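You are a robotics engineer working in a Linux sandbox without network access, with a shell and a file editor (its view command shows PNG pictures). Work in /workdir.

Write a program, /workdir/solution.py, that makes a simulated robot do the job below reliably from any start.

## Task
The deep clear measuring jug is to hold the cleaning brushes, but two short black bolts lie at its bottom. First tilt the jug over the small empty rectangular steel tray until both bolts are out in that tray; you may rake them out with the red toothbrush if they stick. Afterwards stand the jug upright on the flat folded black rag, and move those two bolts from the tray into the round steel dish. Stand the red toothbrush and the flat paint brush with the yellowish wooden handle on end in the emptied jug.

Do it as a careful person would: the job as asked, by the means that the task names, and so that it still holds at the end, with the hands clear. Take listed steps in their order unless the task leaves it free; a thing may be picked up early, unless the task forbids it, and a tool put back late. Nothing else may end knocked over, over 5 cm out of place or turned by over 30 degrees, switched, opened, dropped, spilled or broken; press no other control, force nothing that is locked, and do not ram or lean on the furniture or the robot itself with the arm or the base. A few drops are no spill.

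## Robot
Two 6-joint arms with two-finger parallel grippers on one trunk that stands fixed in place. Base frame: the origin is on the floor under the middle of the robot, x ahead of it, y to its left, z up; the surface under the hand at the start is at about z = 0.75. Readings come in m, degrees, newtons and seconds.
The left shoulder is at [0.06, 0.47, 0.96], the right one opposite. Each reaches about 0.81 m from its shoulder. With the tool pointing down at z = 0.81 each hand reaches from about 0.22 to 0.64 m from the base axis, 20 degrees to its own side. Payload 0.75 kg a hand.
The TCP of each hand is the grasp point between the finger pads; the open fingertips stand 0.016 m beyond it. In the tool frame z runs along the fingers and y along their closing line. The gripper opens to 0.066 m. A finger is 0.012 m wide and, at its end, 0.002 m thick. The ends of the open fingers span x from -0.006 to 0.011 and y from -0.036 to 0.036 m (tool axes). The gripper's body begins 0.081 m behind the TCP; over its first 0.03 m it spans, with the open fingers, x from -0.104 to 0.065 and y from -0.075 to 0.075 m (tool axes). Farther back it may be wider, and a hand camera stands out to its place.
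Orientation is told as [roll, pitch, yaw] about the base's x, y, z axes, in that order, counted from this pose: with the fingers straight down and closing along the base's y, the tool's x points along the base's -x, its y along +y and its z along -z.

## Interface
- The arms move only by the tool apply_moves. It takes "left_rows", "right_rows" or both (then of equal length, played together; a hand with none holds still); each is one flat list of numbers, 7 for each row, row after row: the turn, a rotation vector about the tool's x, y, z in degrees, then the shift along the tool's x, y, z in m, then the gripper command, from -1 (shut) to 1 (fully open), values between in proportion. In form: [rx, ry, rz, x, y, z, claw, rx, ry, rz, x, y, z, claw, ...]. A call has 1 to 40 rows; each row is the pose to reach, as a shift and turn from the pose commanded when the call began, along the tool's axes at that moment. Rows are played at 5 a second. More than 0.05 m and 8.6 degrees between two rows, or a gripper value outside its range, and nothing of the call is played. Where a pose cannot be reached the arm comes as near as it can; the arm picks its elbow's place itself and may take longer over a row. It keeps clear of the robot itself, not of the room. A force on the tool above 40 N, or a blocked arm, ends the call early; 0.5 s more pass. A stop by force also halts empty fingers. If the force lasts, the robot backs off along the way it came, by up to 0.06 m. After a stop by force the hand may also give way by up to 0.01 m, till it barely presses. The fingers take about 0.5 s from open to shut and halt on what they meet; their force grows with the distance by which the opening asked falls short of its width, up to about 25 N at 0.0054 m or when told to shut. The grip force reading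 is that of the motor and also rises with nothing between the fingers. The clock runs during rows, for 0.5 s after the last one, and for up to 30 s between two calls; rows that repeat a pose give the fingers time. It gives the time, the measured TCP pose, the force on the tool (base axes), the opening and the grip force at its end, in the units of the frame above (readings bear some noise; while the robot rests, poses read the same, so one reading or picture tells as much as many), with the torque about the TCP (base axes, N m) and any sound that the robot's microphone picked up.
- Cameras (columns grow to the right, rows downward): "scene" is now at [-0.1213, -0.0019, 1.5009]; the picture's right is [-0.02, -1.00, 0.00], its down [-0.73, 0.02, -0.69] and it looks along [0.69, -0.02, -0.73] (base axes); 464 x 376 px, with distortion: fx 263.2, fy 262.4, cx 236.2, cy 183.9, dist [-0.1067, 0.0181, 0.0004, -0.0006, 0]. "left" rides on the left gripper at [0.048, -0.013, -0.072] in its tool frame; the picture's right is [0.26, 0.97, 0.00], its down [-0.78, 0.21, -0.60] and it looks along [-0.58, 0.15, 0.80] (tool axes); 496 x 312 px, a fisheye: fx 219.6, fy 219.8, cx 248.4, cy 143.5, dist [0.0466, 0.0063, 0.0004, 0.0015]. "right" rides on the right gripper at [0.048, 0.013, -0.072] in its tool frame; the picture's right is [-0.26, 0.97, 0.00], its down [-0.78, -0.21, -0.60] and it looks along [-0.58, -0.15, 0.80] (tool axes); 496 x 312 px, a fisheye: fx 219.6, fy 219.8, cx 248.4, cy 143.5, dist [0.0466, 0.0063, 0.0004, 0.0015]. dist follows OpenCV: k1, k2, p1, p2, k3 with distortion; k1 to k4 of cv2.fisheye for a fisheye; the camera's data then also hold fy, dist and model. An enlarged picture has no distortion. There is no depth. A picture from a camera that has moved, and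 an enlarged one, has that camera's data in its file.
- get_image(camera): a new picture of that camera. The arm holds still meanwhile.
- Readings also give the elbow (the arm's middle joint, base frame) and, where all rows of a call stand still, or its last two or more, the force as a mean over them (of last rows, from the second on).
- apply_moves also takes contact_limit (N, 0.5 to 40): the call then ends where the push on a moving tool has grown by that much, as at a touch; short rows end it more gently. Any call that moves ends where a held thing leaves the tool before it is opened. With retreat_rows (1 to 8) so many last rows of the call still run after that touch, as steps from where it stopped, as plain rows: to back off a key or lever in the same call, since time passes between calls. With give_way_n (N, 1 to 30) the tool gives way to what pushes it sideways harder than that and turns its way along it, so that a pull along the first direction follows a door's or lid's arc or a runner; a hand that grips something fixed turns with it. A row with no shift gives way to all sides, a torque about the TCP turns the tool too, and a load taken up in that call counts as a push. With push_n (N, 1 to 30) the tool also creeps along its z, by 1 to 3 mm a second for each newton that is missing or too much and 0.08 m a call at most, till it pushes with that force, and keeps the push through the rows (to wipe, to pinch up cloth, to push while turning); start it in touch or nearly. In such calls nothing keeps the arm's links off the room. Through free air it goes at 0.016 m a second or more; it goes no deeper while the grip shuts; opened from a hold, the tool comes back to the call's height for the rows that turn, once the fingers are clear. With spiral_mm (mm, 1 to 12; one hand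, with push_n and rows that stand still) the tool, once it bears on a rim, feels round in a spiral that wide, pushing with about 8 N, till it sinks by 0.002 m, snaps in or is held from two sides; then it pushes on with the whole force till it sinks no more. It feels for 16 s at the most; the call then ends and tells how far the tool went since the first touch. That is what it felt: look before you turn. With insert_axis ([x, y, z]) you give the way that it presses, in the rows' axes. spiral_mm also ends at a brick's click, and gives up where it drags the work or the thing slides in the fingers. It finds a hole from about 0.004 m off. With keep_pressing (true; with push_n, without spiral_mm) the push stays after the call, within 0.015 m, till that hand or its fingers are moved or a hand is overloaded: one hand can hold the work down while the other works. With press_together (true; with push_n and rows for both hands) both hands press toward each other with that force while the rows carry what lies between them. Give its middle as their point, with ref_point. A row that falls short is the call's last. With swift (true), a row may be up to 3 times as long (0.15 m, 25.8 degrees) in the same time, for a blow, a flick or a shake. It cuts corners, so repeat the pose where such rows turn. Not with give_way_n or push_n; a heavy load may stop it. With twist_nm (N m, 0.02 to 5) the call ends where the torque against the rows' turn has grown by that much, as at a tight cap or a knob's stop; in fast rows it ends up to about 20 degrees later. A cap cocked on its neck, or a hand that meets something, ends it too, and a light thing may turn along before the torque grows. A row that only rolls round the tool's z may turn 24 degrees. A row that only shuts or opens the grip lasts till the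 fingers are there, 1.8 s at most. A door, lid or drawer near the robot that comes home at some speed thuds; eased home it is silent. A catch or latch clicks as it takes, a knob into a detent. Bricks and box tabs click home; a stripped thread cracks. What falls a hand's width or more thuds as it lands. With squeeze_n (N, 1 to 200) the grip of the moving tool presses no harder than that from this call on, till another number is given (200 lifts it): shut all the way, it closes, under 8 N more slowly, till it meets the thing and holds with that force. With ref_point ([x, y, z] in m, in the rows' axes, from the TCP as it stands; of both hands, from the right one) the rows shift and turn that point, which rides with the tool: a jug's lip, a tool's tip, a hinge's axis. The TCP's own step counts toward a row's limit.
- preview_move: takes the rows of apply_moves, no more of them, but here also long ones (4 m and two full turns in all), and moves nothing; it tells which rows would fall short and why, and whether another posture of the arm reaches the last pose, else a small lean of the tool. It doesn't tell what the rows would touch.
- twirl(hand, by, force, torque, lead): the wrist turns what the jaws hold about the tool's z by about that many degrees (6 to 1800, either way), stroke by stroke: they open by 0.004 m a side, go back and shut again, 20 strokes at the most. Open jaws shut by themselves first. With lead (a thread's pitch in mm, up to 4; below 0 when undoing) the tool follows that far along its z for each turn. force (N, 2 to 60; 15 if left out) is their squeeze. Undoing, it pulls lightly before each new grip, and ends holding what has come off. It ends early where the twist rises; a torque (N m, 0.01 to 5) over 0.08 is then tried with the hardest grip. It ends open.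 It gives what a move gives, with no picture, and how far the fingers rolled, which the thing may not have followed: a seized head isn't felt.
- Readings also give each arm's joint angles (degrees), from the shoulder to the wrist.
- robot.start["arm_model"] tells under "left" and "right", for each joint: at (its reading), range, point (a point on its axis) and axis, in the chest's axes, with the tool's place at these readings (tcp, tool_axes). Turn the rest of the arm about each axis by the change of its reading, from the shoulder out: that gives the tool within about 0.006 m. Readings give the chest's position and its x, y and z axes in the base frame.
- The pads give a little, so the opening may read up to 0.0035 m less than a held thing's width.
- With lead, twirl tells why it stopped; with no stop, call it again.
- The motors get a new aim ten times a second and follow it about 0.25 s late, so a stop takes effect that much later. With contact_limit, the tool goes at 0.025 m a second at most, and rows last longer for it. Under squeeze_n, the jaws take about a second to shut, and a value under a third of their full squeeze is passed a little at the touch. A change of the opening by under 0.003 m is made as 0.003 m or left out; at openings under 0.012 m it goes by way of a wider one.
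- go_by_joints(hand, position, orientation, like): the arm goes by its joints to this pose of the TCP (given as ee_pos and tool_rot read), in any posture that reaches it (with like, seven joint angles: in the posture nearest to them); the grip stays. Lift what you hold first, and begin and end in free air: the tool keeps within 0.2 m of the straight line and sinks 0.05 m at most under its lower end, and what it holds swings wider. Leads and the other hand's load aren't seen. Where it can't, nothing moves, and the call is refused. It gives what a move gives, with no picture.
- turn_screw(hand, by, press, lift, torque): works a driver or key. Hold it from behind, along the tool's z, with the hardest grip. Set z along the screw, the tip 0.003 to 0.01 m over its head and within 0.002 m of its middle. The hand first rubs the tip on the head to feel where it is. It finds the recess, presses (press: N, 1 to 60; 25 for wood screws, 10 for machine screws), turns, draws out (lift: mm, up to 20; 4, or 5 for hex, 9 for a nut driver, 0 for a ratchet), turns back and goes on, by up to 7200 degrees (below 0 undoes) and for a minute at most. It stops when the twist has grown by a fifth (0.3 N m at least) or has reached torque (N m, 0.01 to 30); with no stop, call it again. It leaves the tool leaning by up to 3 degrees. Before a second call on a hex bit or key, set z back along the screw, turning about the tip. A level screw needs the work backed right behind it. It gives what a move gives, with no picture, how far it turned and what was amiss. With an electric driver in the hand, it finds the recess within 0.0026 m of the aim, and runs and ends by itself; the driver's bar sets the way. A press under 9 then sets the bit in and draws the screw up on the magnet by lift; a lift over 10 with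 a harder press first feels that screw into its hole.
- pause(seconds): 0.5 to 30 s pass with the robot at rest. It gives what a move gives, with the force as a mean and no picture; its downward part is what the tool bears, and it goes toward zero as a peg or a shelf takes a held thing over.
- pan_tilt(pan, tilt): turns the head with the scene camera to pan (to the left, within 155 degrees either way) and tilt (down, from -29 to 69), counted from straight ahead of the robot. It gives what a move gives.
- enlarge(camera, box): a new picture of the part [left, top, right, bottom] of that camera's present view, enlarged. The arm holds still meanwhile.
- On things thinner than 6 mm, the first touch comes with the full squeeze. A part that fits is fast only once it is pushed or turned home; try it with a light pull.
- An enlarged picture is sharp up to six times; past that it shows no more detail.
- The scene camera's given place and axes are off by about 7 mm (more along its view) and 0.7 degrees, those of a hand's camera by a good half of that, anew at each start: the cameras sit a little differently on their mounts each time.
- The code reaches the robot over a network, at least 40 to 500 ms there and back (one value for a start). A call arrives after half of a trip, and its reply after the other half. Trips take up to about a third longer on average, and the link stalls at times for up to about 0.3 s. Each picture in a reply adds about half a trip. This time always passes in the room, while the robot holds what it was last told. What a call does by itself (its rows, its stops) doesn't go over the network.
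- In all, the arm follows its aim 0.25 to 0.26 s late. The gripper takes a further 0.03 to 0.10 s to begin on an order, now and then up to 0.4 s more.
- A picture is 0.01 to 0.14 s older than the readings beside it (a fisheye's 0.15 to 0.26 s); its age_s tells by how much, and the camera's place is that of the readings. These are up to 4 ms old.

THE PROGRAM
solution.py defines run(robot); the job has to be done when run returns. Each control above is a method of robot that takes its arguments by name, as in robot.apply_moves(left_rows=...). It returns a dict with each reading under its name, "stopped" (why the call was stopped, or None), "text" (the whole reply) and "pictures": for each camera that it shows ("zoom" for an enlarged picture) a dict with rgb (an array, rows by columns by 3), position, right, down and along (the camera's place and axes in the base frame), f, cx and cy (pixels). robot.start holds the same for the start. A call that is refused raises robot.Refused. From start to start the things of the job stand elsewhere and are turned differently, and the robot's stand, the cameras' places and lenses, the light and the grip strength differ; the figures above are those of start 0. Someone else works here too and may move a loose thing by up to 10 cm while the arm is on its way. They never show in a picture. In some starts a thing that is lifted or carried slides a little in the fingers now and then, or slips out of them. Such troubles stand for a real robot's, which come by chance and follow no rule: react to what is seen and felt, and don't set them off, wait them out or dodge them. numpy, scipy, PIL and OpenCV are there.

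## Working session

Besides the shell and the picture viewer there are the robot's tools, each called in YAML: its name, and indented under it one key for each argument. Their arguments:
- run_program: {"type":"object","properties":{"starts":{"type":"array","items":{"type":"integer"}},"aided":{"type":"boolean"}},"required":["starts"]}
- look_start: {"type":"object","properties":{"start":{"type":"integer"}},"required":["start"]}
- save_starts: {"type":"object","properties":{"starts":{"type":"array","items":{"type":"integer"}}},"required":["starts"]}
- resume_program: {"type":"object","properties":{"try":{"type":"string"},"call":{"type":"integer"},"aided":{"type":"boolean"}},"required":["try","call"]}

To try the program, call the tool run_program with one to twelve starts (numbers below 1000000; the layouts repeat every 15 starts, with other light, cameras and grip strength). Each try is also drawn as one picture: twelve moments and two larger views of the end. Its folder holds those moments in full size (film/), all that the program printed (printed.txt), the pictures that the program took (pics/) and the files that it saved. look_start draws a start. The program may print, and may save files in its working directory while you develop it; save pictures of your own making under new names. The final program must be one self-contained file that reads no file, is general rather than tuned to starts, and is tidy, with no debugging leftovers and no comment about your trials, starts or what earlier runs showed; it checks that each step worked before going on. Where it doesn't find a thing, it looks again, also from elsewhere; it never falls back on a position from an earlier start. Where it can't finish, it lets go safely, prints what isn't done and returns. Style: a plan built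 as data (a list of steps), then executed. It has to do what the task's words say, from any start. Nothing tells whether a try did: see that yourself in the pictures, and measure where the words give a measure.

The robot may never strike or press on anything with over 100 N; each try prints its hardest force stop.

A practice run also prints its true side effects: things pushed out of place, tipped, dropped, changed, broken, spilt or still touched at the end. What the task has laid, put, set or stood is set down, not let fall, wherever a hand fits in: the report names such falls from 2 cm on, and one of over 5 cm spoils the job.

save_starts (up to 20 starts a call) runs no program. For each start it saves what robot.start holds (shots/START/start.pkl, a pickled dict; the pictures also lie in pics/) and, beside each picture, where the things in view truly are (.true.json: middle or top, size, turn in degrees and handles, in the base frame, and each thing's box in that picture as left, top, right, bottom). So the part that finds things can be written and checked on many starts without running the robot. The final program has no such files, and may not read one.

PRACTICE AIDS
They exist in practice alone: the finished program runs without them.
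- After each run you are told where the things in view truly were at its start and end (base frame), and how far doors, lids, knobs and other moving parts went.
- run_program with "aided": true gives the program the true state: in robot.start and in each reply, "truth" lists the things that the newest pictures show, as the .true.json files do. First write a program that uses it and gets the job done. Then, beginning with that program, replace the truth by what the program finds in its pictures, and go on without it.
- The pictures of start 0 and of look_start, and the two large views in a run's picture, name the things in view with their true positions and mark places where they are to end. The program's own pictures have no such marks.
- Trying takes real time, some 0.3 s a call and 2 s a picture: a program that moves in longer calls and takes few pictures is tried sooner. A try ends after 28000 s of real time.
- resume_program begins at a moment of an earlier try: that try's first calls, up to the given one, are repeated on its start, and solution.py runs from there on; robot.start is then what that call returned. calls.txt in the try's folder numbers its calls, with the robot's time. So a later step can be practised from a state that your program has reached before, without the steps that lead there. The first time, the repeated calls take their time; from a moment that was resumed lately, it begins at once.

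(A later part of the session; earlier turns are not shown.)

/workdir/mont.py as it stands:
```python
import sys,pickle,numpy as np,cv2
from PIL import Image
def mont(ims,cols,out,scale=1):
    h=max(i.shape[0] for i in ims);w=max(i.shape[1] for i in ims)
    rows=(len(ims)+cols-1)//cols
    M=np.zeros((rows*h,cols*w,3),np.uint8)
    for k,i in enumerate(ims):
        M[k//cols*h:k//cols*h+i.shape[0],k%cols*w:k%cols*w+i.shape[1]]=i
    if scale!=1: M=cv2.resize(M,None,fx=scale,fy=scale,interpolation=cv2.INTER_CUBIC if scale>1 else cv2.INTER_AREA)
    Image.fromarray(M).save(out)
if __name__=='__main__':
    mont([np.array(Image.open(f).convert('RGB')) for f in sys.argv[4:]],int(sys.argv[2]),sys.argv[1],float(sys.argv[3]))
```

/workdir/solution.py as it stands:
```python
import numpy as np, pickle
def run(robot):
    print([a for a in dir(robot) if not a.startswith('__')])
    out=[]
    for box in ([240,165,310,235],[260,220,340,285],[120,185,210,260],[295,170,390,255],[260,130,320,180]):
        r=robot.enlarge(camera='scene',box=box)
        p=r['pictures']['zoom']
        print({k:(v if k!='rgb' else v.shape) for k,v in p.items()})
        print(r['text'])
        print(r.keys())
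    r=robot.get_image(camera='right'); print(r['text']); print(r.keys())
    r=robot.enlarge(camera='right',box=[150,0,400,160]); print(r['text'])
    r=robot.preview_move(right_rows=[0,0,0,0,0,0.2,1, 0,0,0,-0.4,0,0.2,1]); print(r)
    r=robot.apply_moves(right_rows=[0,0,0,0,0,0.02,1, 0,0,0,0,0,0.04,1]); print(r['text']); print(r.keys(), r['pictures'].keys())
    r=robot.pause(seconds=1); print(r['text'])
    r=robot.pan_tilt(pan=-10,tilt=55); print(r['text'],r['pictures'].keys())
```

run_program:
  starts: [0]
  aided: true

```text
start 0: the program ran to its end; ended at 5 s after 11 calls; force stops 0; side effects: none; picture: runs/002_start0/film.png
truly, at the start (base frame, m): measuring jug middle [0.45, -0.115, 0.822], turned -90.0 degrees; small steel tray middle [0.43, -0.38, 0.766], turned -90.0 degrees; folded dark rag middle [0.397, 0.259, 0.757], turned -101.0 degrees; short bolt middle [0.45, -0.092, 0.759], turned -90.0 degrees; steel parts dish middle [0.725, -0.239, 0.771], turned -97.0 degrees; short bolt middle [0.45, -0.132, 0.759], turned -90.0 degrees; old toothbrush middle [0.34, -0.191, 0.757], turned -90.0 degrees; parts brush middle [0.27, -0.205, 0.754], turned -125.0 degrees; green cloth middle [0.437, -0.605, 0.762], its own corners [[0.346, -0.63, 0.751], [0.424, -0.682, 0.751], [0.491, -0.572, 0.751], [0.333, -0.575, 0.751]], 46% lying open
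truly, at the end (base frame, m): measuring jug middle [0.45, -0.115, 0.822], turned -90.0 degrees; small steel tray middle [0.43, -0.38, 0.766], turned -90.0 degrees; folded dark rag middle [0.397, 0.259, 0.757], turned -101.0 degrees; short bolt middle [0.45, -0.092, 0.759], turned -90.0 degrees; steel parts dish middle [0.725, -0.239, 0.771], turned -97.0 degrees; short bolt middle [0.45, -0.132, 0.759], turned -90.0 degrees; old toothbrush middle [0.34, -0.191, 0.757], turned -90.0 degrees; parts brush middle [0.27, -0.205, 0.754], turned -125.0 degrees; green cloth middle [0.437, -0.605, 0.762], its own corners [[0.346, -0.63, 0.751], [0.424, -0.682, 0.751], [0.491, -0.572, 0.751], [0.333, -0.575, 0.751]], 46% lying open
e_pos: [0.3638, -0.3503, 1.0427]
right_tool_rot: [-0.1, 0.5, 0.2]
right_ft_force: [6.5, 3.7, 5.8]
right_ft_torque: [-0.16, 0.27, -0.06]
right_gripper_width: 0.0661
right_finger_force: 0.2
right_joint angles: [21.5, -5.7, 0.0, 99.9, 0.1, 86.3, 21.2]
right_elbow: [0.0871, -0.4589, 1.264]
right joints allow a turn about the tool's z of: [150.0, -190.0]
chest position: [-0.0, 0.0001, 0.9599]
chest axes: [[1.0, 0.0, 0.0], [0.0, 1.0, 0.0], [0.0, 0.0, 1.0]]
head pan, tilt: [-1.3, 46.6]
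dict_keys(['stopped', 'text', 'clock', 'left_ee_pos', 'left_tool_rot', 'left_ft_force', 'left_ft_torque', 'left_gripper_width', 'left_finger_force', 'left_joint angles', 'left_elbow', 'right_ee_pos', 'right_tool_rot', 'right_ft_force', 'right_ft_torque', 'right_gripper_width', 'right_finger_force', 'right_joint angles', 'right_elbow', "right joints allow a turn about the tool's z of", 'chest position', 'chest axes', 'head pan, tilt', 'truth', 'pictures']) dict_keys([])
clock: 4.1
left_ee_pos: [0.2878, 0.0348, 1.0812]
left_tool_rot: [0.8, 0.4, -0.1]
left_ft_force: [-9.0, 17.5, -11.5]
left_mean force: [-9.92, 19.45, -12.17]
left_ft_torque: [-0.33, -0.18, -0.02]
left_gripper_width: 0.0661
left_finger_force: 0.0
left_joint angles: [62.3, 32.5, 0.0, 38.1, 0.1, 110.3, 62.2]
left_elbow: [0.1581, 0.2829, 1.181]
right_ee_pos: [0.3638, -0.3503, 1.0416]
right_tool_rot: [-0.1, 0.5, 0.2]
right_ft_force: [6.5, 3.4, 5.3]
right_mean force: [7.0, 3.69, 5.6]
right_ft_torque: [-0.18, 0.28, -0.04]
right_gripper_width: 0.0661
right_finger_force: 0.1
right_joint angles: [21.5, -5.7, 0.0, 100.2, 0.1, 86.1, 21.2]
right_elbow: [0.0871, -0.4589, 1.264]
chest position: [-0.0, 0.0001, 0.9599]
chest axes: [[1.0, 0.0, 0.0], [0.0, 1.0, 0.0], [0.0, 0.0, 1.0]]
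head pan, tilt: [-1.3, 46.6]
clock: 5.3
left_ee_pos: [0.2878, 0.0348, 1.0814]
left_tool_rot: [0.7, 0.4, -0.1]
left_ft_force: [-7.7, 16.1, -9.7]
left_ft_torque: [-0.29, -0.16, 0.0]
left_gripper_width: 0.0661
left_finger_force: 0.0
left_joint angles: [62.3, 32.5, 0.0, 38.0, 0.1, 110.4, 62.2]
left_elbow: [0.1581, 0.2829, 1.181]
right_ee_pos: [0.3637, -0.3504, 1.0414]
right_tool_rot: [-0.2, 0.5, 0.2]
right_ft_force: [5.9, 3.5, 5.1]
right_ft_torque: [-0.17, 0.29, -0.04]
right_gripper_width: 0.0661
right_finger_force: 0.1
right_joint angles: [21.4, -5.7, 0.0, 100.2, 0.1, 86.1, 21.2]
right_elbow: [0.0871, -0.4589, 1.264]
chest position: [-0.0, 0.0001, 0.9599]
chest axes: [[1.0, 0.0, 0.0], [0.0, 1.0, 0.0], [0.0, 0.0, 1.0]]
head pan, tilt: [-9.9, 54.9] dict_keys([])
```

look_start:
  start: 6

```text
clock: 0.0
left_ee_pos: [0.2731, 0.0989, 1.0809]
left_tool_rot: [0.7, 0.4, -0.1]
left_ft_force: [0.1, 0.2, -1.0]
left_ft_torque: [0.0, -0.03, 0.03]
left_gripper_width: 0.066
left_finger_force: 0.0
left_joint angles: [60.1, 14.8, 0.0, 66.5, 0.0, 99.5, 60.0]
left_elbow: [0.1273, 0.3541, 1.2349]
right_ee_pos: [0.3049, -0.1799, 1.0815]
right_tool_rot: [-0.5, 0.4, 0.0]
right_ft_force: [1.0, 0.2, 0.0]
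right_ft_torque: [-0.01, -0.06, 0.0]
right_gripper_width: 0.066
right_finger_force: 0.1
right_joint angles: [49.8, 4.6, 0.0, 80.3, 0.0, 95.9, 49.7]
right_elbow: [0.1139, -0.4062, 1.2539]
chest position: [0.0001, 0.0001, 0.9599]
chest axes: [[1.0, -0.0002, 0.0], [0.0002, 1.0, 0.0], [0.0, 0.0, 1.0]]
head pan, tilt: [3.9, 47.5]
pictures: runs/003_start6/pics/000_scene.png, runs/003_start6/pics/000_right.png, runs/003_start6/pics/000_left.png
```

```bash
cd /workdir; ls -R runs/002_start0; head -c 9000 runs/002_start0/printed.txt; cat runs/002_start0/calls.txt
```

```text
runs/002_start0:
calls.txt
film
film.png
pics
printed.txt
solution.py

runs/002_start0/film:
00_0s.png
01_0s.png
02_0s.png
03_5s.png
04_5s.png
05_5s.png
06_5s.png
07_5s.png
08_5s.png
09_5s.png
10_5s.png
11_5s.png

runs/002_start0/pics:
000_left.json
000_left.png
000_right.json
000_right.png
000_scene.json
000_scene.png
001_zoom.json
001_zoom.png
002_zoom.json
002_zoom.png
003_zoom.json
003_zoom.png
004_zoom.json
004_zoom.png
005_zoom.json
005_zoom.png
006_right.json
006_right.png
007_zoom.json
007_zoom.png
['Refused', '_answer', '_n', 'start']
{'position': array([-0.1213, -0.0019,  1.5009]), 'right': array([-0.0228, -0.9997,  0.    ]), 'down': array([-0.726 ,  0.0166, -0.6875]), 'along': array([ 0.6873, -0.0157, -0.7262]), 'f': 1408.7, 'cx': 21.8, 'cy': 102.2, 'age_s': 0.019, 'rgb': (380, 464, 3)}
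5.35 times; it has an f, cx and cy of its own
dict_keys(['stopped', 'text', '5.35 times; it has an f, cx and cy of its own', 'truth', 'pictures'])
{'position': array([-0.1213, -0.0019,  1.5009]), 'right': array([-0.0228, -0.9997,  0.    ]), 'down': array([-0.726 ,  0.0166, -0.6875]), 'along': array([ 0.6873, -0.0157, -0.7262]), 'f': 1461.2, 'cx': -132.3, 'cy': -201.7, 'age_s': 0.043, 'rgb': (380, 464, 3)}
5.55 times; it has an f, cx and cy of its own
dict_keys(['stopped', 'text', '5.55 times; it has an f, cx and cy of its own', 'truth', 'pictures'])
{'position': array([-0.1214, -0.0019,  1.5009]), 'right': array([-0.0228, -0.9997,  0.    ]), 'down': array([-0.726 ,  0.0166, -0.6875]), 'along': array([ 0.6873, -0.0157, -0.7262]), 'f': 1291.7, 'cx': 589.8, 'cy': -5.7, 'age_s': 0.044, 'rgb': (380, 464, 3)}
4.91 times; it has an f, cx and cy of its own
dict_keys(['stopped', 'text', '4.91 times; it has an f, cx and cy of its own', 'truth', 'pictures'])
{'position': array([-0.1213, -0.0019,  1.5009]), 'right': array([-0.0228, -0.9997,  0.    ]), 'down': array([-0.726 ,  0.0166, -0.6875]), 'along': array([ 0.6873, -0.0157, -0.7262]), 'f': 1121.9, 'cx': -237.7, 'cy': 62.0, 'age_s': 0.045, 'rgb': (380, 464, 3)}
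4.26 times; it has an f, cx and cy of its own
dict_keys(['stopped', 'text', '4.26 times; it has an f, cx and cy of its own', 'truth', 'pictures'])
{'position': array([-0.1213, -0.0019,  1.5009]), 'right': array([-0.0228, -0.9997,  0.    ]), 'down': array([-0.726 ,  0.0166, -0.6875]), 'along': array([ 0.6873, -0.0157, -0.7262]), 'f': 1959.1, 'cx': -173.7, 'cy': 409.0, 'age_s': 0.035, 'rgb': (380, 464, 3)}
7.44 times; it has an f, cx and cy of its own
dict_keys(['stopped', 'text', '7.44 times; it has an f, cx and cy of its own', 'truth', 'pictures'])
taken
dict_keys(['stopped', 'text', 'taken', 'truth', 'pictures'])
1.52 times; it has an f, cx and cy of its own
{'stopped': None, 'text': 'right hand would fall short: row 2 (row 2: the arm is stretched; short by 0.123 m and 0.0 degrees; no clear posture reaches the last pose from here)', 'right hand would fall short': 'row 2 (row 2: the arm is stretched; short by 0.123 m and 0.0 degrees; no clear posture reaches the last pose from here)', 'truth': [{'name': 'measuring jug', 'centre': [0.45, -0.115, 0.822], 'size': [0.173, 0.12, 0.145], 'yaw': -90.0, 'tilt': 0, 'foot_top_z': [0.75, 0.895], 'handles': [[0.45, -0.195, 0.83]]}, {'name': 'small steel tray', 'centre': [0.43, -0.38, 0.766], 'size': [0.205, 0.281, 0.033], 'yaw': -90.0, 'tilt': 0, 'foot_top_z': [0.75, 0.783]}, {'name': 'folded dark rag', 'centre': [0.397, 0.259, 0.757], 'size': [0.28, 0.128, 0.014], 'yaw': -101.0, 'tilt': 0, 'foot_top_z': [0.75, 0.764]}, {'name': 'short bolt', 'centre': [0.45, -0.092, 0.759], 'size': [0.023, 0.011, 0.012], 'yaw': -90.0, 'tilt': 8, 'foot_top_z': [0.751, 0.767]}, {'name': 'steel parts dish', 'centre': [0.725, -0.239, 0.771], 'size': [0.15, 0.146, 0.042], 'yaw': -97.0, 'tilt': 0, 'foot_top_z': [0.75, 0.792]}, {'name': 'short bolt', 'centre':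 [0.45, -0.132, 0.759], 'size': [0.023, 0.011, 0.012], 'yaw': -90.0, 'tilt': 8, 'foot_top_z': [0.751, 0.767]}, {'name': 'old toothbrush', 'centre': [0.34, -0.191, 0.757], 'size': [0.163, 0.012, 0.015], 'yaw': -90.0, 'tilt': 0, 'foot_top_z': [0.75, 0.765]}, {'name': 'parts brush', 'centre': [0.27, -0.205, 0.754], 'size': [0.15, 0.028, 0.009], 'yaw': -125.0, 'tilt': 1, 'foot_top_z': [0.749, 0.76]}, {'name': 'green cloth', 'centre': [0.437, -0.605, 0.762], 'corners': [[0.543, -0.57, 0.758], [0.398, -0.525, 0.753], [0.346, -0.63, 0.751], [0.48, -0.67, 0.754]], 'top_z': 0.792, 'own_corners': [[0.346, -0.63, 0.751], [0.424, -0.682, 0.751], [0.491, -0.572, 0.751], [0.333, -0.575, 0.751]], 'lies_open': 0.46}], 'pictures': {}}
clock: 2.5
left_ee_pos: [0.2877, 0.0349, 1.081]
left_tool_rot: [0.8, 0.5, -0.1]
left_ft_force: [-11.0, 21.5, -12.9]
left_ft_torque: [-0.39, -0.19, 0.0]
left_gripper_width: 0.0661
left_finger_force: 0.1
left_joint angles: [62.3, 32.5, 0.0, 38.1, 0.1, 110.3, 62.2]
left_elbow: [0.1581, 0.2829, 1.181]
right_ee_pos: [0.3638, -0.3503, 1.0427]
right_tool_rot: [-0.1, 0.5, 0.2]
right_ft_force: [6.5, 3.7, 5.8]
right_ft_torque: [-0.16, 0.27, -0.06]
right_gripper_width: 0.0661
right_finger_force: 0.2
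right_joint angles: [21.5, -5.7, 0.0, 99.9, 0.1, 86.3, 21.2]
right_elbow: [0.0871, -0.4589, 1.264]
right joints allow a turn about the tool's z of: [150.0, -190.0]
chest position: [-0.0, 0.0001, 0.9599]
chest axes: [[1.0, 0.0, 0.0], [0.0, 1.0, 0.0], [0.0, 0.0, 1.0]]
head pan, tilt: [-1.3, 46.6]
dict_keys(['stopped', 'text', 'clock', 'left_ee_pos', 'left_tool_rot', 'left_ft_force', 'left_ft_torque', 'left_gripper_width', 'left_finger_force', 'left_joint angles', 'left_elbow', 'right_ee_pos', 'right_tool_rot', 'right_ft_force', 'right_ft_torque', 'right_gripper_width', 'right_finger_force', 'right_joint angles', 'right_elbow', "right joints allow a turn about the tool's z of", 'chest position', 'chest axes', 'head pan, tilt', 'truth', 'pictures']) dict_keys([])
clock: 4.1
left_ee_pos: [0.2878, 0.0348, 1.0812]
left_tool_rot: [0.8, 0.4, -0.1]
left_ft_force: [-9.0, 17.5, -11.5]
left_mean force: [-9.92, 19.45, -12.17]
left_ft_torque: [-0.33, -0.18, -0.02]
left_gripper_width: 0.0661
left_finger_force: 0.0
left_joint angles: [62.3, 32.5, 0.0, 38.1, 0.1, 110.3, 62.2]
left_elbow: [0.1581, 0.2829, 1.181]
right_ee_pos: [0.3638, -0.3503, 1.0416]
right_tool_rot: [-0.1, 0.5, 0.2]
right_ft_force: [6.5, 3.4, 5.3]
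right_mean force: [7.0, 3.69, 5.6]
right_ft_torque: [-0.18, 0.28, -0.04]
right_gripper_width: 0.0661
right_finger_force: 0.1
right_joint angles: [21.5, -5.7, 0.0, 100.2, 0.1, 86.1, 21.2]
right_elbow: [0.0871, -0.4589, 1.264]
chest position: [-0.0, 0.0001, 0.9599]
chest axes: [[1.0, 0.0, 0.0], [0.0, 1.0, 0.0], [0.0, 0.0, 1.0]]
head pan, tilt: [-1.3, 46.6]
clock: 5.3
left_ee_pos: [0.2878, 0.0348, 1.0814]
left_tool_rot: [0.7, 0.4, -0.1]
left_ft_force: [-7.7, 16.1, -9.7]
left_ft_torque: [-0.29, -0.16, 0.0]
left_gripper_width: 0.0661
left_finger_force: 0.0
left_joint angles: [62.3, 32.5, 0.0, 38.0, 0.1, 110.4, 62.2]
left_elbow: [0.1581, 0.2829, 1.181]
right_ee_pos: [0.3637, -0.3504, 1.0414]
right_tool_rot: [-0.2, 0.5, 0.2]
right_ft_force: [5.9, 3.5, 5.1]
right_ft_torque: [-0.17, 0.29, -0.04]
right_gripper_width: 0.0661
right_finger_force: 0.1
right_joint angles: [21.4, -5.7, 0.0, 100.2, 0.1, 86.1, 21.2]
right_elbow: [0.0871, -0.4589, 1.264]
chest position: [-0.0, 0.0001, 0.9599]
chest axes: [[1.0, 0.0, 0.0], [0.0, 1.0, 0.0], [0.0, 0.0, 1.0]]
head pan, tilt: [-9.9, 54.9] dict_keys([])
1 0.1 s enlarge
2 0.3 s enlarge
3 0.5 s enlarge
4 0.7 s enlarge
5 0.9 s enlarge
6 1.1 s get_image
7 1.2 s enlarge
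8 1.5 s preview_move
9 2.5 s apply_moves
10 4.1 s pause
11 5.3 s pan_tilt
```

View /workdir/runs/002_start0/film.png

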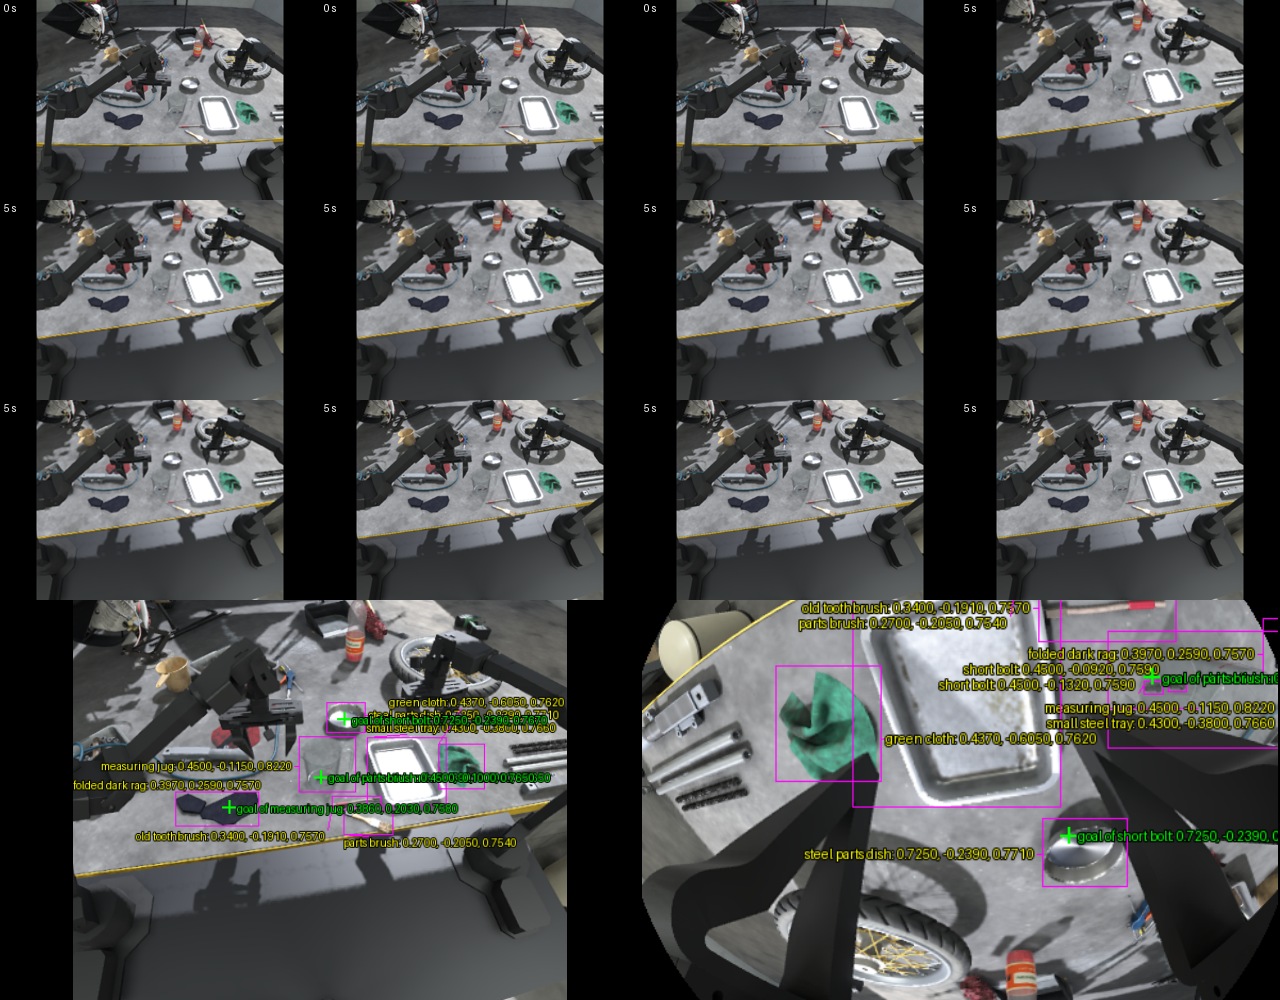

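```bash
cd /workdir; python3 mont.py v/a.png 3 1.3 runs/002_start0/pics/00[1-57]_zoom.png; file runs/002_start0/film/00_0s.png 2>/dev/null; python3 -c "
from PIL import Image
print(Image.open('runs/002_start0/film/00_0s.png').size, Image.open('runs/002_start0/pics/007_zoom.png').size)"; cat runs/002_start0/pics/007_zoom.json
```

```text
(640, 400) (496, 496)
{"position": [0.3153, -0.337, 1.155], "right": [0.2524, 0.9676, -0.0043], "down": [0.7824, -0.2013, 0.5894], "along": [0.5694, -0.1522, -0.8079], "f": 334.5, "cx": 182.9, "cy": 381.2, "age_s": 0.24}
```

View /workdir/v/a.png

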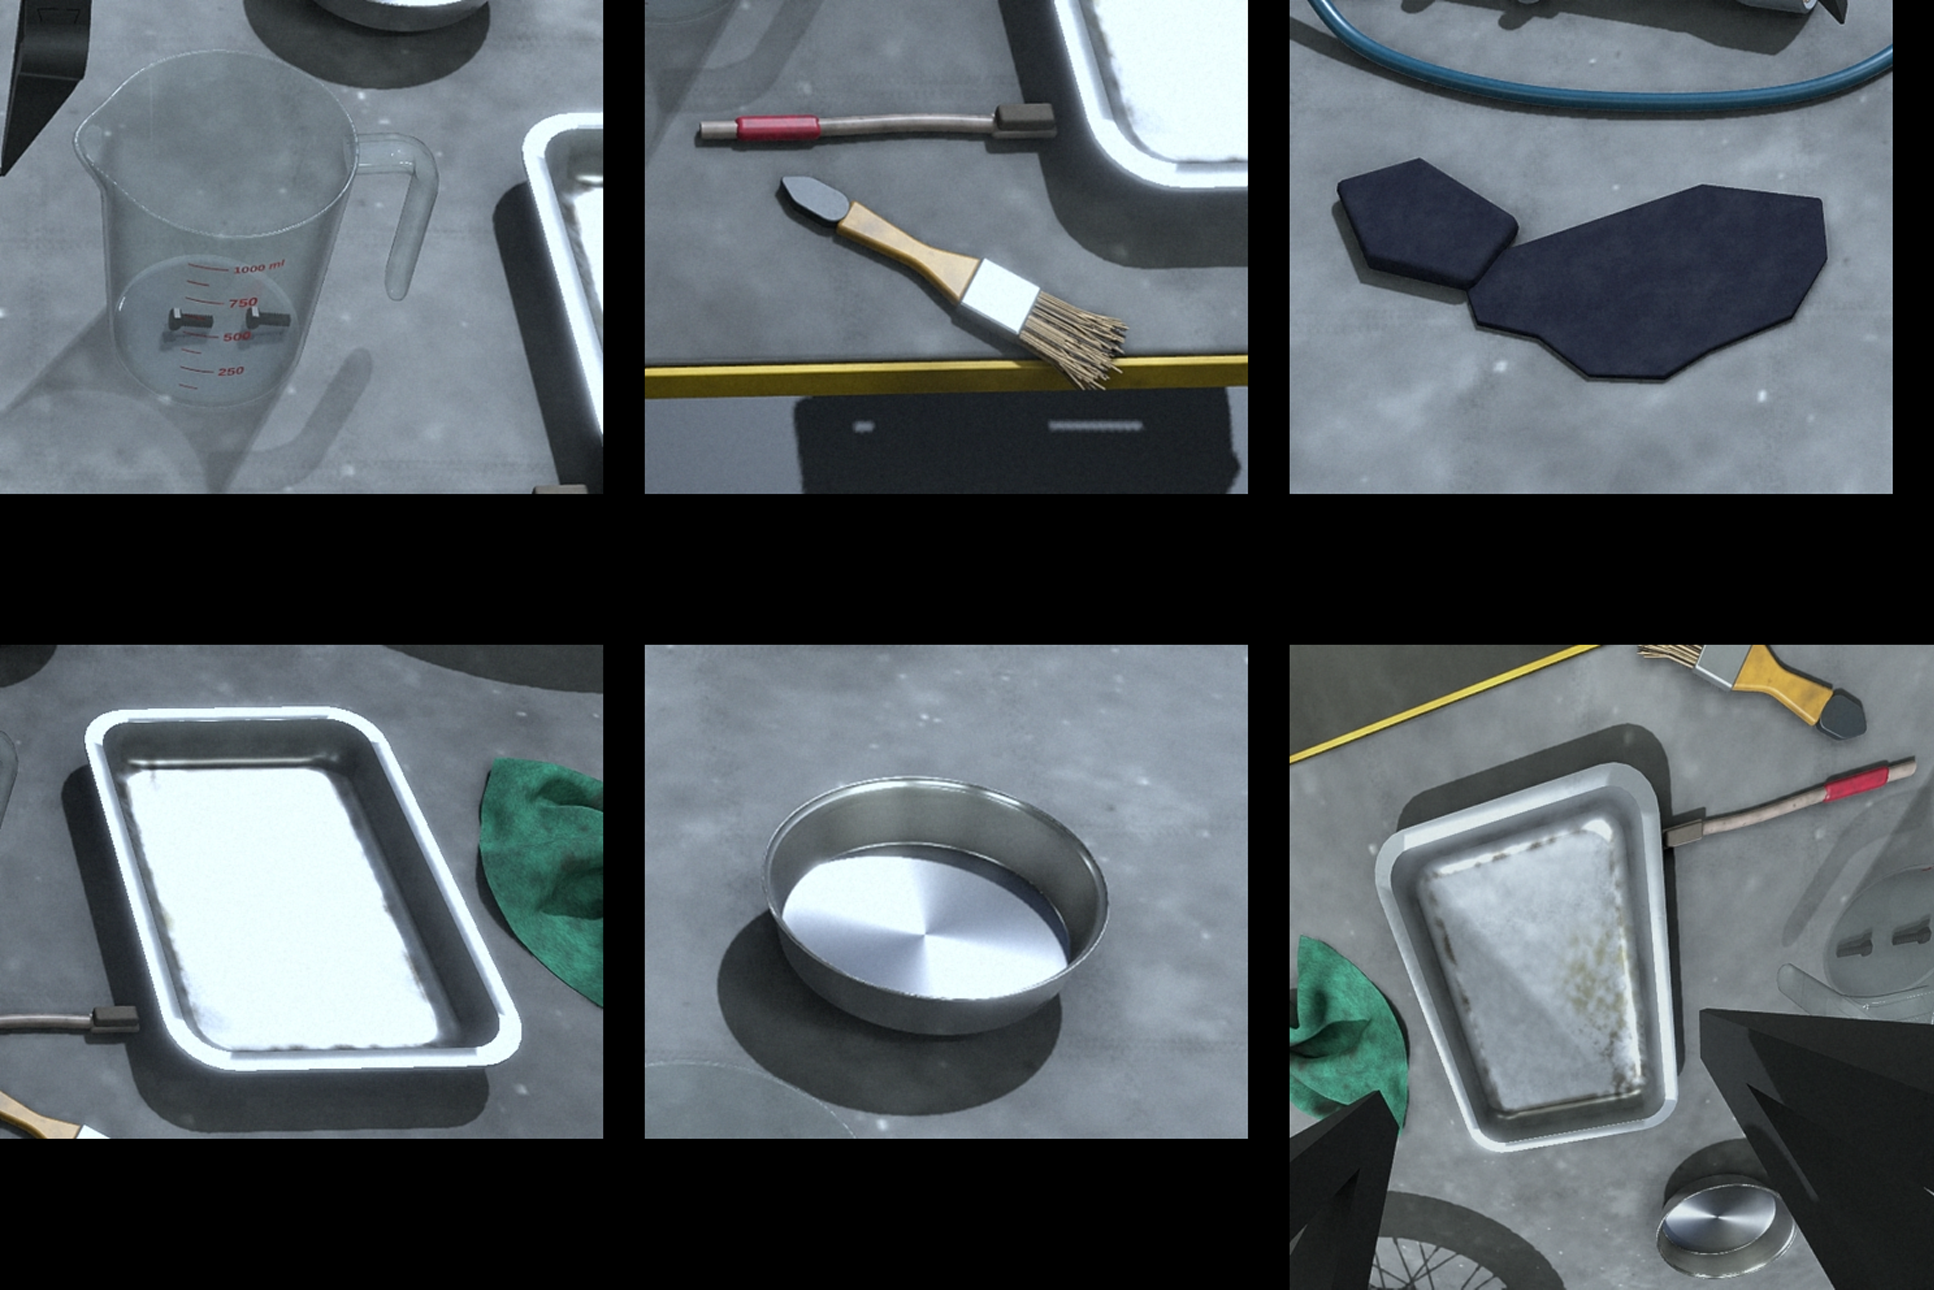

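```bash
mkdir -p /workdir/dev; cd /workdir/dev; cat > core0.py <<'E'
import numpy as np, cv2, pickle
from scipy.spatial.transform import Rotation as Rot
DOWN = np.diag([-1., 1., -1.])
def unit(v):
    v=np.asarray(v,float); return v/np.linalg.norm(v)
def rotv(v): return Rot.from_rotvec(np.asarray(v,float),degrees=True).as_matrix()
def logR(R): return Rot.from_matrix(R).as_rotvec(degrees=True)
def tool_R(rpy): return Rot.from_euler('xyz',rpy,degrees=True).as_matrix()@DOWN
def aim(az,tilt,roll=0):
    return rotv([0,0,az])@rotv([0,-tilt,0])@DOWN@rotv([0,0,roll])
class Bot:
    def __init__(s,robot):
        s.r=robot; s.last=robot.start; s.log=[]
        s.cmd={h:s.pose(h) for h in('left','right')}
        s.claw={'left':1.,'right':1.}
    def pose(s,h): return np.array(s.last[h+'_ee_pos']),tool_R(s.last[h+'_tool_rot'])
    def move(s,h,p,R=None,claw=None,v=0.03,w=7,hold=0,**kw):
        p0,R0=s.cmd[h]; R=R0 if R is None else R; p=np.array(p,float)
        if claw is not None: s.claw[h]=claw
        rv=logR(R0.T@R)
        n=max(1,int(np.ceil(max(np.linalg.norm(p-p0)/v,np.linalg.norm(rv)/w))))
        rows=[]
        for k in list(range(1,n+1))+[n]*hold:
            rows+=list(rv*k/n)+list(R0.T@(p-p0)*k/n)+[s.claw[h]]
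        s.last=s.r.apply_moves(**{h+'_rows':[float(x) for x in rows]},**kw)
        s.cmd[h]=(p,R)
        s.report(h)
        return s.last
    def report(s,h):
        q,Q=s.pose(h); p,R=s.cmd[h]
        extra=[l for l in s.last['text'].split('\n') if not l.startswith(('left_','right_','chest','head','clock','left joints','right joints'))]
        print(f"t={s.last['clock']} {h} at {q.round(4)} err {((q-p)*1000).round(1)} rot {logR(Q@R.T).round(1)} F {s.last[h+'_ft_force']} w {s.last[h+'_gripper_width']} gf {s.last[h+'_finger_force']} q {s.last[h+'_joint angles']}",s.last['stopped'] or '',extra or '')
    def pic(s,cam,box=None,tag=''):
        r=s.r.get_image(camera=cam) if box is None else s.r.enlarge(camera=cam,box=[float(b) for b in box])
        p=r['pictures'][cam if box is None else 'zoom']
        s.log.append(dict(pic=p,cam=cam,tag=tag,truth=r.get('truth'),read={k:v for k,v in s.last.items() if k not in('pictures','truth')}))
        return p
    def save(s): pickle.dump(s.log,open('log.pkl','wb'))
def project(c,P):
    P=np.atleast_2d(P); d=P-np.array(c['position'])
    x,y,z=d@np.array(c['right']),d@np.array(c['down']),d@np.array(c['along'])
    m=c.get('model')
    if m=='fisheye':
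        r=np.hypot(x,y)+1e-12; t=np.arctan2(r,z); k=c['dist']
        td=t*(1+k[0]*t**2+k[1]*t**4+k[2]*t**6+k[3]*t**8); u,v=td*x/r,td*y/r
    else:
        u,v=x/z,y/z
        if m:
            k1,k2,p1,p2,k3=c['dist']; r2=u*u+v*v; g=1+k1*r2+k2*r2**2+k3*r2**3
            u,v=u*g+2*p1*u*v+p2*(r2+2*u*u),v*g+p1*(r2+2*v*v)+2*p2*u*v
    return np.stack([c['cx']+c['f']*u,c['cy']+c.get('fy',c['f'])*v],-1)
def ortho(c,x0,x1,y0,y1,z=0.75,res=0.001):
    xs=np.arange(x1,x0,-res); ys=np.arange(y1,y0,-res)
    X,Y=np.meshgrid(xs,ys,indexing='ij')
    uv=project(c,np.stack([X,Y,np.full_like(X,z)],-1).reshape(-1,3)).reshape(*X.shape,2).astype(np.float32)
    return cv2.remap(c['rgb'],uv[...,0],uv[...,1],cv2.INTER_LINEAR)
E
cat > e1.py <<'E'
def run(robot):
    b=Bot(robot)
    b.move('left',[0.3,0.45,1.05],aim(0,0))
    b.move('right',[0.3,-0.5,1.05],aim(0,0))
    b.pic('scene',tag='full')
    sc=b.log[-1]['pic']
    for y in (0.25,0.0,-0.25):
        c=project(sc,[0.42,y,0.75])[0]
        b.pic('scene',[c[0]-60,c[1]-50,c[0]+60,c[1]+50],tag='map')
    for p,R in [([0.30,-0.2,0.95],aim(0,0)),([0.30,-0.2,0.87],aim(0,0)),([0.30,-0.2,0.81],aim(0,0)),([0.30,-0.2,0.81],aim(90,0)),([0.30,-0.2,0.81],aim(90,30)),([0.30,-0.2,0.87],aim(0,30)),([0.43,-0.38,0.87],aim(0,0))]:
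        b.move('right',p,R,hold=2)
        b.pic('right',tag='hand')
        c=project(sc,np.array(p)+R@[0,0,-0.06])[0]
        b.pic('scene',[c[0]-50,c[1]-42,c[0]+50,c[1]+42],tag='grip')
    b.move('right',[0.43,-0.38,0.87],claw=0,hold=2); b.pic('right',tag='half')
    b.move('right',[0.43,-0.38,0.87],claw=-1,hold=2); b.pic('right',tag='shut')
    b.move('right',[0.43,-0.38,0.79],claw=0,hold=2)
    r=b.move('right',[0.43,-0.38,0.745],v=0.005,contact_limit=5); print(r['text'])
    b.pic('right',tag='touch')
    b.cmd['right']=b.pose('right')
    b.move('right',b.cmd['right'][0],hold=2)
    b.move('right',b.cmd['right'][0]+[0,0,0.05],hold=2)
    b.save()
E
cat core0.py e1.py > ../solution.py
```

```text
(no output)
```

run_program:
  starts: [0]
  aided: true

```text
start 0: the program ran to its end; ended at 38 s after 36 calls; force stops 0; side effects: none; picture: runs/004_start0/film.png
truly, at the start (base frame, m): measuring jug middle [0.45, -0.115, 0.822], turned -90.0 degrees; small steel tray middle [0.43, -0.38, 0.766], turned -90.0 degrees; folded dark rag middle [0.397, 0.259, 0.757], turned -101.0 degrees; short bolt middle [0.45, -0.092, 0.759], turned -90.0 degrees; steel parts dish middle [0.725, -0.239, 0.771], turned -97.0 degrees; short bolt middle [0.45, -0.132, 0.759], turned -90.0 degrees; old toothbrush middle [0.34, -0.191, 0.757], turned -90.0 degrees; parts brush middle [0.27, -0.205, 0.754], turned -125.0 degrees; green cloth middle [0.437, -0.605, 0.762], its own corners [[0.346, -0.63, 0.751], [0.424, -0.682, 0.751], [0.491, -0.572, 0.751], [0.333, -0.575, 0.751]], 46% lying open
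truly, at the end (base frame, m): measuring jug middle [0.45, -0.115, 0.822], turned -90.0 degrees; small steel tray middle [0.43, -0.38, 0.766], turned -90.0 degrees; folded dark rag middle [0.397, 0.259, 0.757], turned -101.0 degrees; steel parts dish middle [0.725, -0.239, 0.771], turned -97.0 degrees; old toothbrush middle [0.34, -0.191, 0.757], turned -90.0 degrees; parts brush middle [0.27, -0.205, 0.754], turned -125.0 degrees; green cloth middle [0.437, -0.605, 0.762], its own corners [[0.346, -0.63, 0.751], [0.424, -0.682, 0.751], [0.491, -0.572, 0.751], [0.333, -0.575, 0.751]], 46% lying open; red screwdriver middle [0.527, 0.63, 0.77], turned -32.0 degrees; 14 mm socket middle [0.572, 0.569, 0.769], turned -90.0 degrees; club hammer middle [0.662, 0.707, 0.789], turned -163.0 degrees; fork leg middle [0.625, 0.296, 0.772], turned -103.0 degrees
 0.0 q [62.4, 5.4, 0.0, 128.9, -44.9, 39.8, 96.1]  
t=27.0 right at [ 0.4297 -0.3801  0.8742] err [-0.3 -0.1  4.2] rot [ 0.2 -0.2  0.1] F [-13.0, -2.1, -0.4] w 0.0661 gf 0.1 q [13.6, 13.6, 0.0, 109.5, 0.2, 56.7, 13.4]  
t=28.9 right at [ 0.43   -0.3802  0.874 ] err [ 0.  -0.2  4. ] rot [0.1 0.  0.1] F [-12.7, -3.4, -1.4] w 0.033 gf 0.0 q [13.6, 13.7, 0.0, 109.3, 0.1, 56.9, 13.4]  
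t=30.5 right at [ 0.4309 -0.3797  0.8742] err [0.9 0.3 4.2] rot [ 0.3 -0.2  0. ] F [-3.1, -0.4, 2.3] w 0.0 gf 19.3 q [13.6, 13.8, 0.0, 109.3, 0.3, 56.7, 13.3]  
t=32.3 right at [ 0.4339 -0.3787  0.7966] err [3.9 1.3 6.6] rot [ 0.3 -0.4  0.1] F [3.3, 1.1, 5.1] w 0.033 gf 0.0 q [13.6, 23.5, 0.0, 112.3, 0.2, 43.7, 13.3]  
t=34.7 right at [ 0.4345 -0.3785  0.7707] err [ 4.5  1.5 25.7] rot [ 0.4 -0.6  0.2] F [-4.1, -0.3, 2.2] w 0.0328 gf 0.1 q [13.6, 27.2, 0.0, 112.7, 0.5, 39.5, 13.0] stopped in row 8 (right hand): the force on the tool changed by as much as was asked; the commanded pose now lies on the row's line, as far along as the tool got ["stopped in row 8 (right hand): the force on the tool changed by as much as was asked; the commanded pose now lies on the row's line, as far along as the tool got"]
clock: 34.7
left_ee_pos: [0.2991, 0.4501, 1.0469]
left_tool_rot: [-0.9, 0.5, 0.1]
left_ft_force: [-2.4, 0.0, -1.8]
left_ft_torque: [-0.09, -0.21, -0.01]
left_gripper_width: 0.0661
left_finger_force: 0.1
left_joint angles: [4.0, -22.2, 0.0, 114.8, 0.9, 87.8, 4.1]
left_elbow: [0.0018, 0.474, 1.2599]
right_ee_pos: [0.4345, -0.3785, 0.7707]
right_tool_rot: [0.4, -0.6, 0.2]
right_ft_force: [-4.1, -0.3, 2.2]
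right_ft_torque: [0.08, -0.26, 0.07]
right_gripper_width: 0.0328
right_finger_force: 0.1
right_joint angles: [13.6, 27.2, 0.0, 112.7, 0.5, 39.5, 13.0]
right_elbow: [0.2448, -0.4249, 1.1999]
right joints allow a turn about the tool's z of: [160.0, -190.0]
chest position: [-0.0001, 0.0001, 0.9599]
chest axes: [[1.0, 0.0, 0.0001], [0.0, 1.0, -0.0001], [-0.0001, 0.0001, 1.0]]
head pan, tilt: [-1.3, 46.6]
stopped in row 8 (right hand): the force on the tool changed by as much as was asked; the commanded pose now lies on the row's line, as far along as the tool got
t=36.1 right at [ 0.4346 -0.3785  0.7708] err [0.1 0.  0.1] rot [-0.   0.1 -0.1] F [-3.8, -0.5, 0.4] w 0.033 gf 0.1 q [13.5, 27.2, 0.0, 112.7, 0.5, 39.6, 13.0]  
t=37.5 right at [ 0.4293 -0.3801  0.8106] err [ -5.2  -1.6 -10.1] rot [-0.4  1.6 -0.1] F [-0.1, -1.0, -9.4] w 0.033 gf 0.0 q [13.6, 21.6, 0.0, 111.9, 0.3, 47.5, 13.2]
```

```bash
cd /workdir; head -13 runs/004_start0/printed.txt | cut -c1-230; ls runs/004_start0; python3 - <<'E'
import pickle,sys
sys.path.insert(0,'dev')
from core0 import *
from mont import mont
L=pickle.load(open('runs/004_start0/log.pkl','rb'))
ims=[]
for l in L:
    if l['tag'] in('hand','grip','half','shut','touch'):
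        im=l['pic']['rgb'].copy()
        for t in l['truth']:
            uv=project(l['pic'],t['centre'])[0]
            cv2.drawMarker(im,(int(uv[0]),int(uv[1])),(0,255,0),cv2.MARKER_CROSS,8)
        p=np.array(l['read']['right_ee_pos']);R=tool_R(l['read']['right_tool_rot']);w=l['read']['right_gripper_width']
        for s in(-1,1):
            uv=project(l['pic'],p+R@[0,s*w/2,0.016])[0]
            cv2.drawMarker(im,(int(uv[0]),int(uv[1])),(255,0,255),cv2.MARKER_CROSS,8)
        ims.append(im)
mont(ims[:16],4,'v/a.png')
E
```

```text
t=3.5 left at [0.3005 0.4488 1.0478] err [ 0.5 -1.2 -2.2] rot [-0.7  0.6  0. ] F [11.6, -1.2, 7.4] w 0.0661 gf 0.1 q [4.4, -21.8, 0.0, 114.3, 0.8, 88.1, 4.3]  
t=5.3 right at [ 0.3015 -0.4978  1.0493] err [ 1.5  2.2 -0.7] rot [0.3 0.5 0.1] F [11.9, -2.0, 6.9] w 0.0661 gf 0.0 q [-6.7, -21.5, 0.0, 113.8, 0.2, 88.3, -6.9]  
t=9.3 right at [ 0.2982 -0.2028  0.9513] err [-1.8 -2.8  1.3] rot [-0.5 -0.1 -0. ] F [-7.8, -11.1, -2.5] w 0.0661 gf 0.1 q [48.5, 3.5, 0.0, 106.9, -0.3, 69.9, 48.5]  
t=11.4 right at [ 0.3026 -0.1989  0.874 ] err [2.6 1.1 4. ] rot [ 0.1 -0.6  0.1] F [1.1, 0.7, 6.6] w 0.0661 gf 0.0 q [48.4, 10.8, 0.0, 113.6, -0.4, 55.1, 48.5]  
t=13.2 right at [ 0.305  -0.1981  0.8146] err [5.  1.9 4.6] rot [ 0.1 -0.6  0. ] F [2.2, 3.2, 5.8] w 0.0661 gf 0.0 q [48.2, 18.5, 0.0, 116.4, -0.5, 44.7, 48.4]  
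t=17.3 right at [ 0.3032 -0.1997  0.8117] err [3.2 0.3 1.7] rot [-0.  -0.7 -0.2] F [3.0, 4.3, 3.1] w 0.0661 gf 0.1 q [48.3, 18.5, 0.0, 117.0, -0.7, 44.0, -41.0]  
t=19.7 right at [ 0.3011 -0.2005  0.8046] err [ 1.1 -0.5 -5.4] rot [-0.7  0.4 -0.1] F [8.8, 5.7, -7.6] w 0.0661 gf 0.0 q [35.3, 15.6, 0.0, 132.3, 60.4, 27.6, -108.2]  
t=23.9 right at [ 0.3015 -0.2028  0.8715] err [ 1.5 -2.8  1.5] rot [-0.2 -0.6  0.1] F [-4.9, -11.7, 1.2] w 0.0661 gf 0.0 q [62.4, 5.4, 0.0, 128.9, -44.9, 39.8, 96.1]  
t=27.0 right at [ 0.4297 -0.3801  0.8742] err [-0.3 -0.1  4.2] rot [ 0.2 -0.2  0.1] F [-13.0, -2.1, -0.4] w 0.0661 gf 0.1 q [13.6, 13.6, 0.0, 109.5, 0.2, 56.7, 13.4]  
t=28.9 right at [ 0.43   -0.3802  0.874 ] err [ 0.  -0.2  4. ] rot [0.1 0.  0.1] F [-12.7, -3.4, -1.4] w 0.033 gf 0.0 q [13.6, 13.7, 0.0, 109.3, 0.1, 56.9, 13.4]  
t=30.5 right at [ 0.4309 -0.3797  0.8742] err [0.9 0.3 4.2] rot [ 0.3 -0.2  0. ] F [-3.1, -0.4, 2.3] w 0.0 gf 19.3 q [13.6, 13.8, 0.0, 109.3, 0.3, 56.7, 13.3]  
t=32.3 right at [ 0.4339 -0.3787  0.7966] err [3.9 1.3 6.6] rot [ 0.3 -0.4  0.1] F [3.3, 1.1, 5.1] w 0.033 gf 0.0 q [13.6, 23.5, 0.0, 112.3, 0.2, 43.7, 13.3]  
t=34.7 right at [ 0.4345 -0.3785  0.7707] err [ 4.5  1.5 25.7] rot [ 0.4 -0.6  0.2] F [-4.1, -0.3, 2.2] w 0.0328 gf 0.1 q [13.6, 27.2, 0.0, 112.7, 0.5, 39.5, 13.0] stopped in row 8 (right hand): the force on the tool changed by as
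calls.txt
film
film.png
log.pkl
pics
printed.txt
solution.py
```

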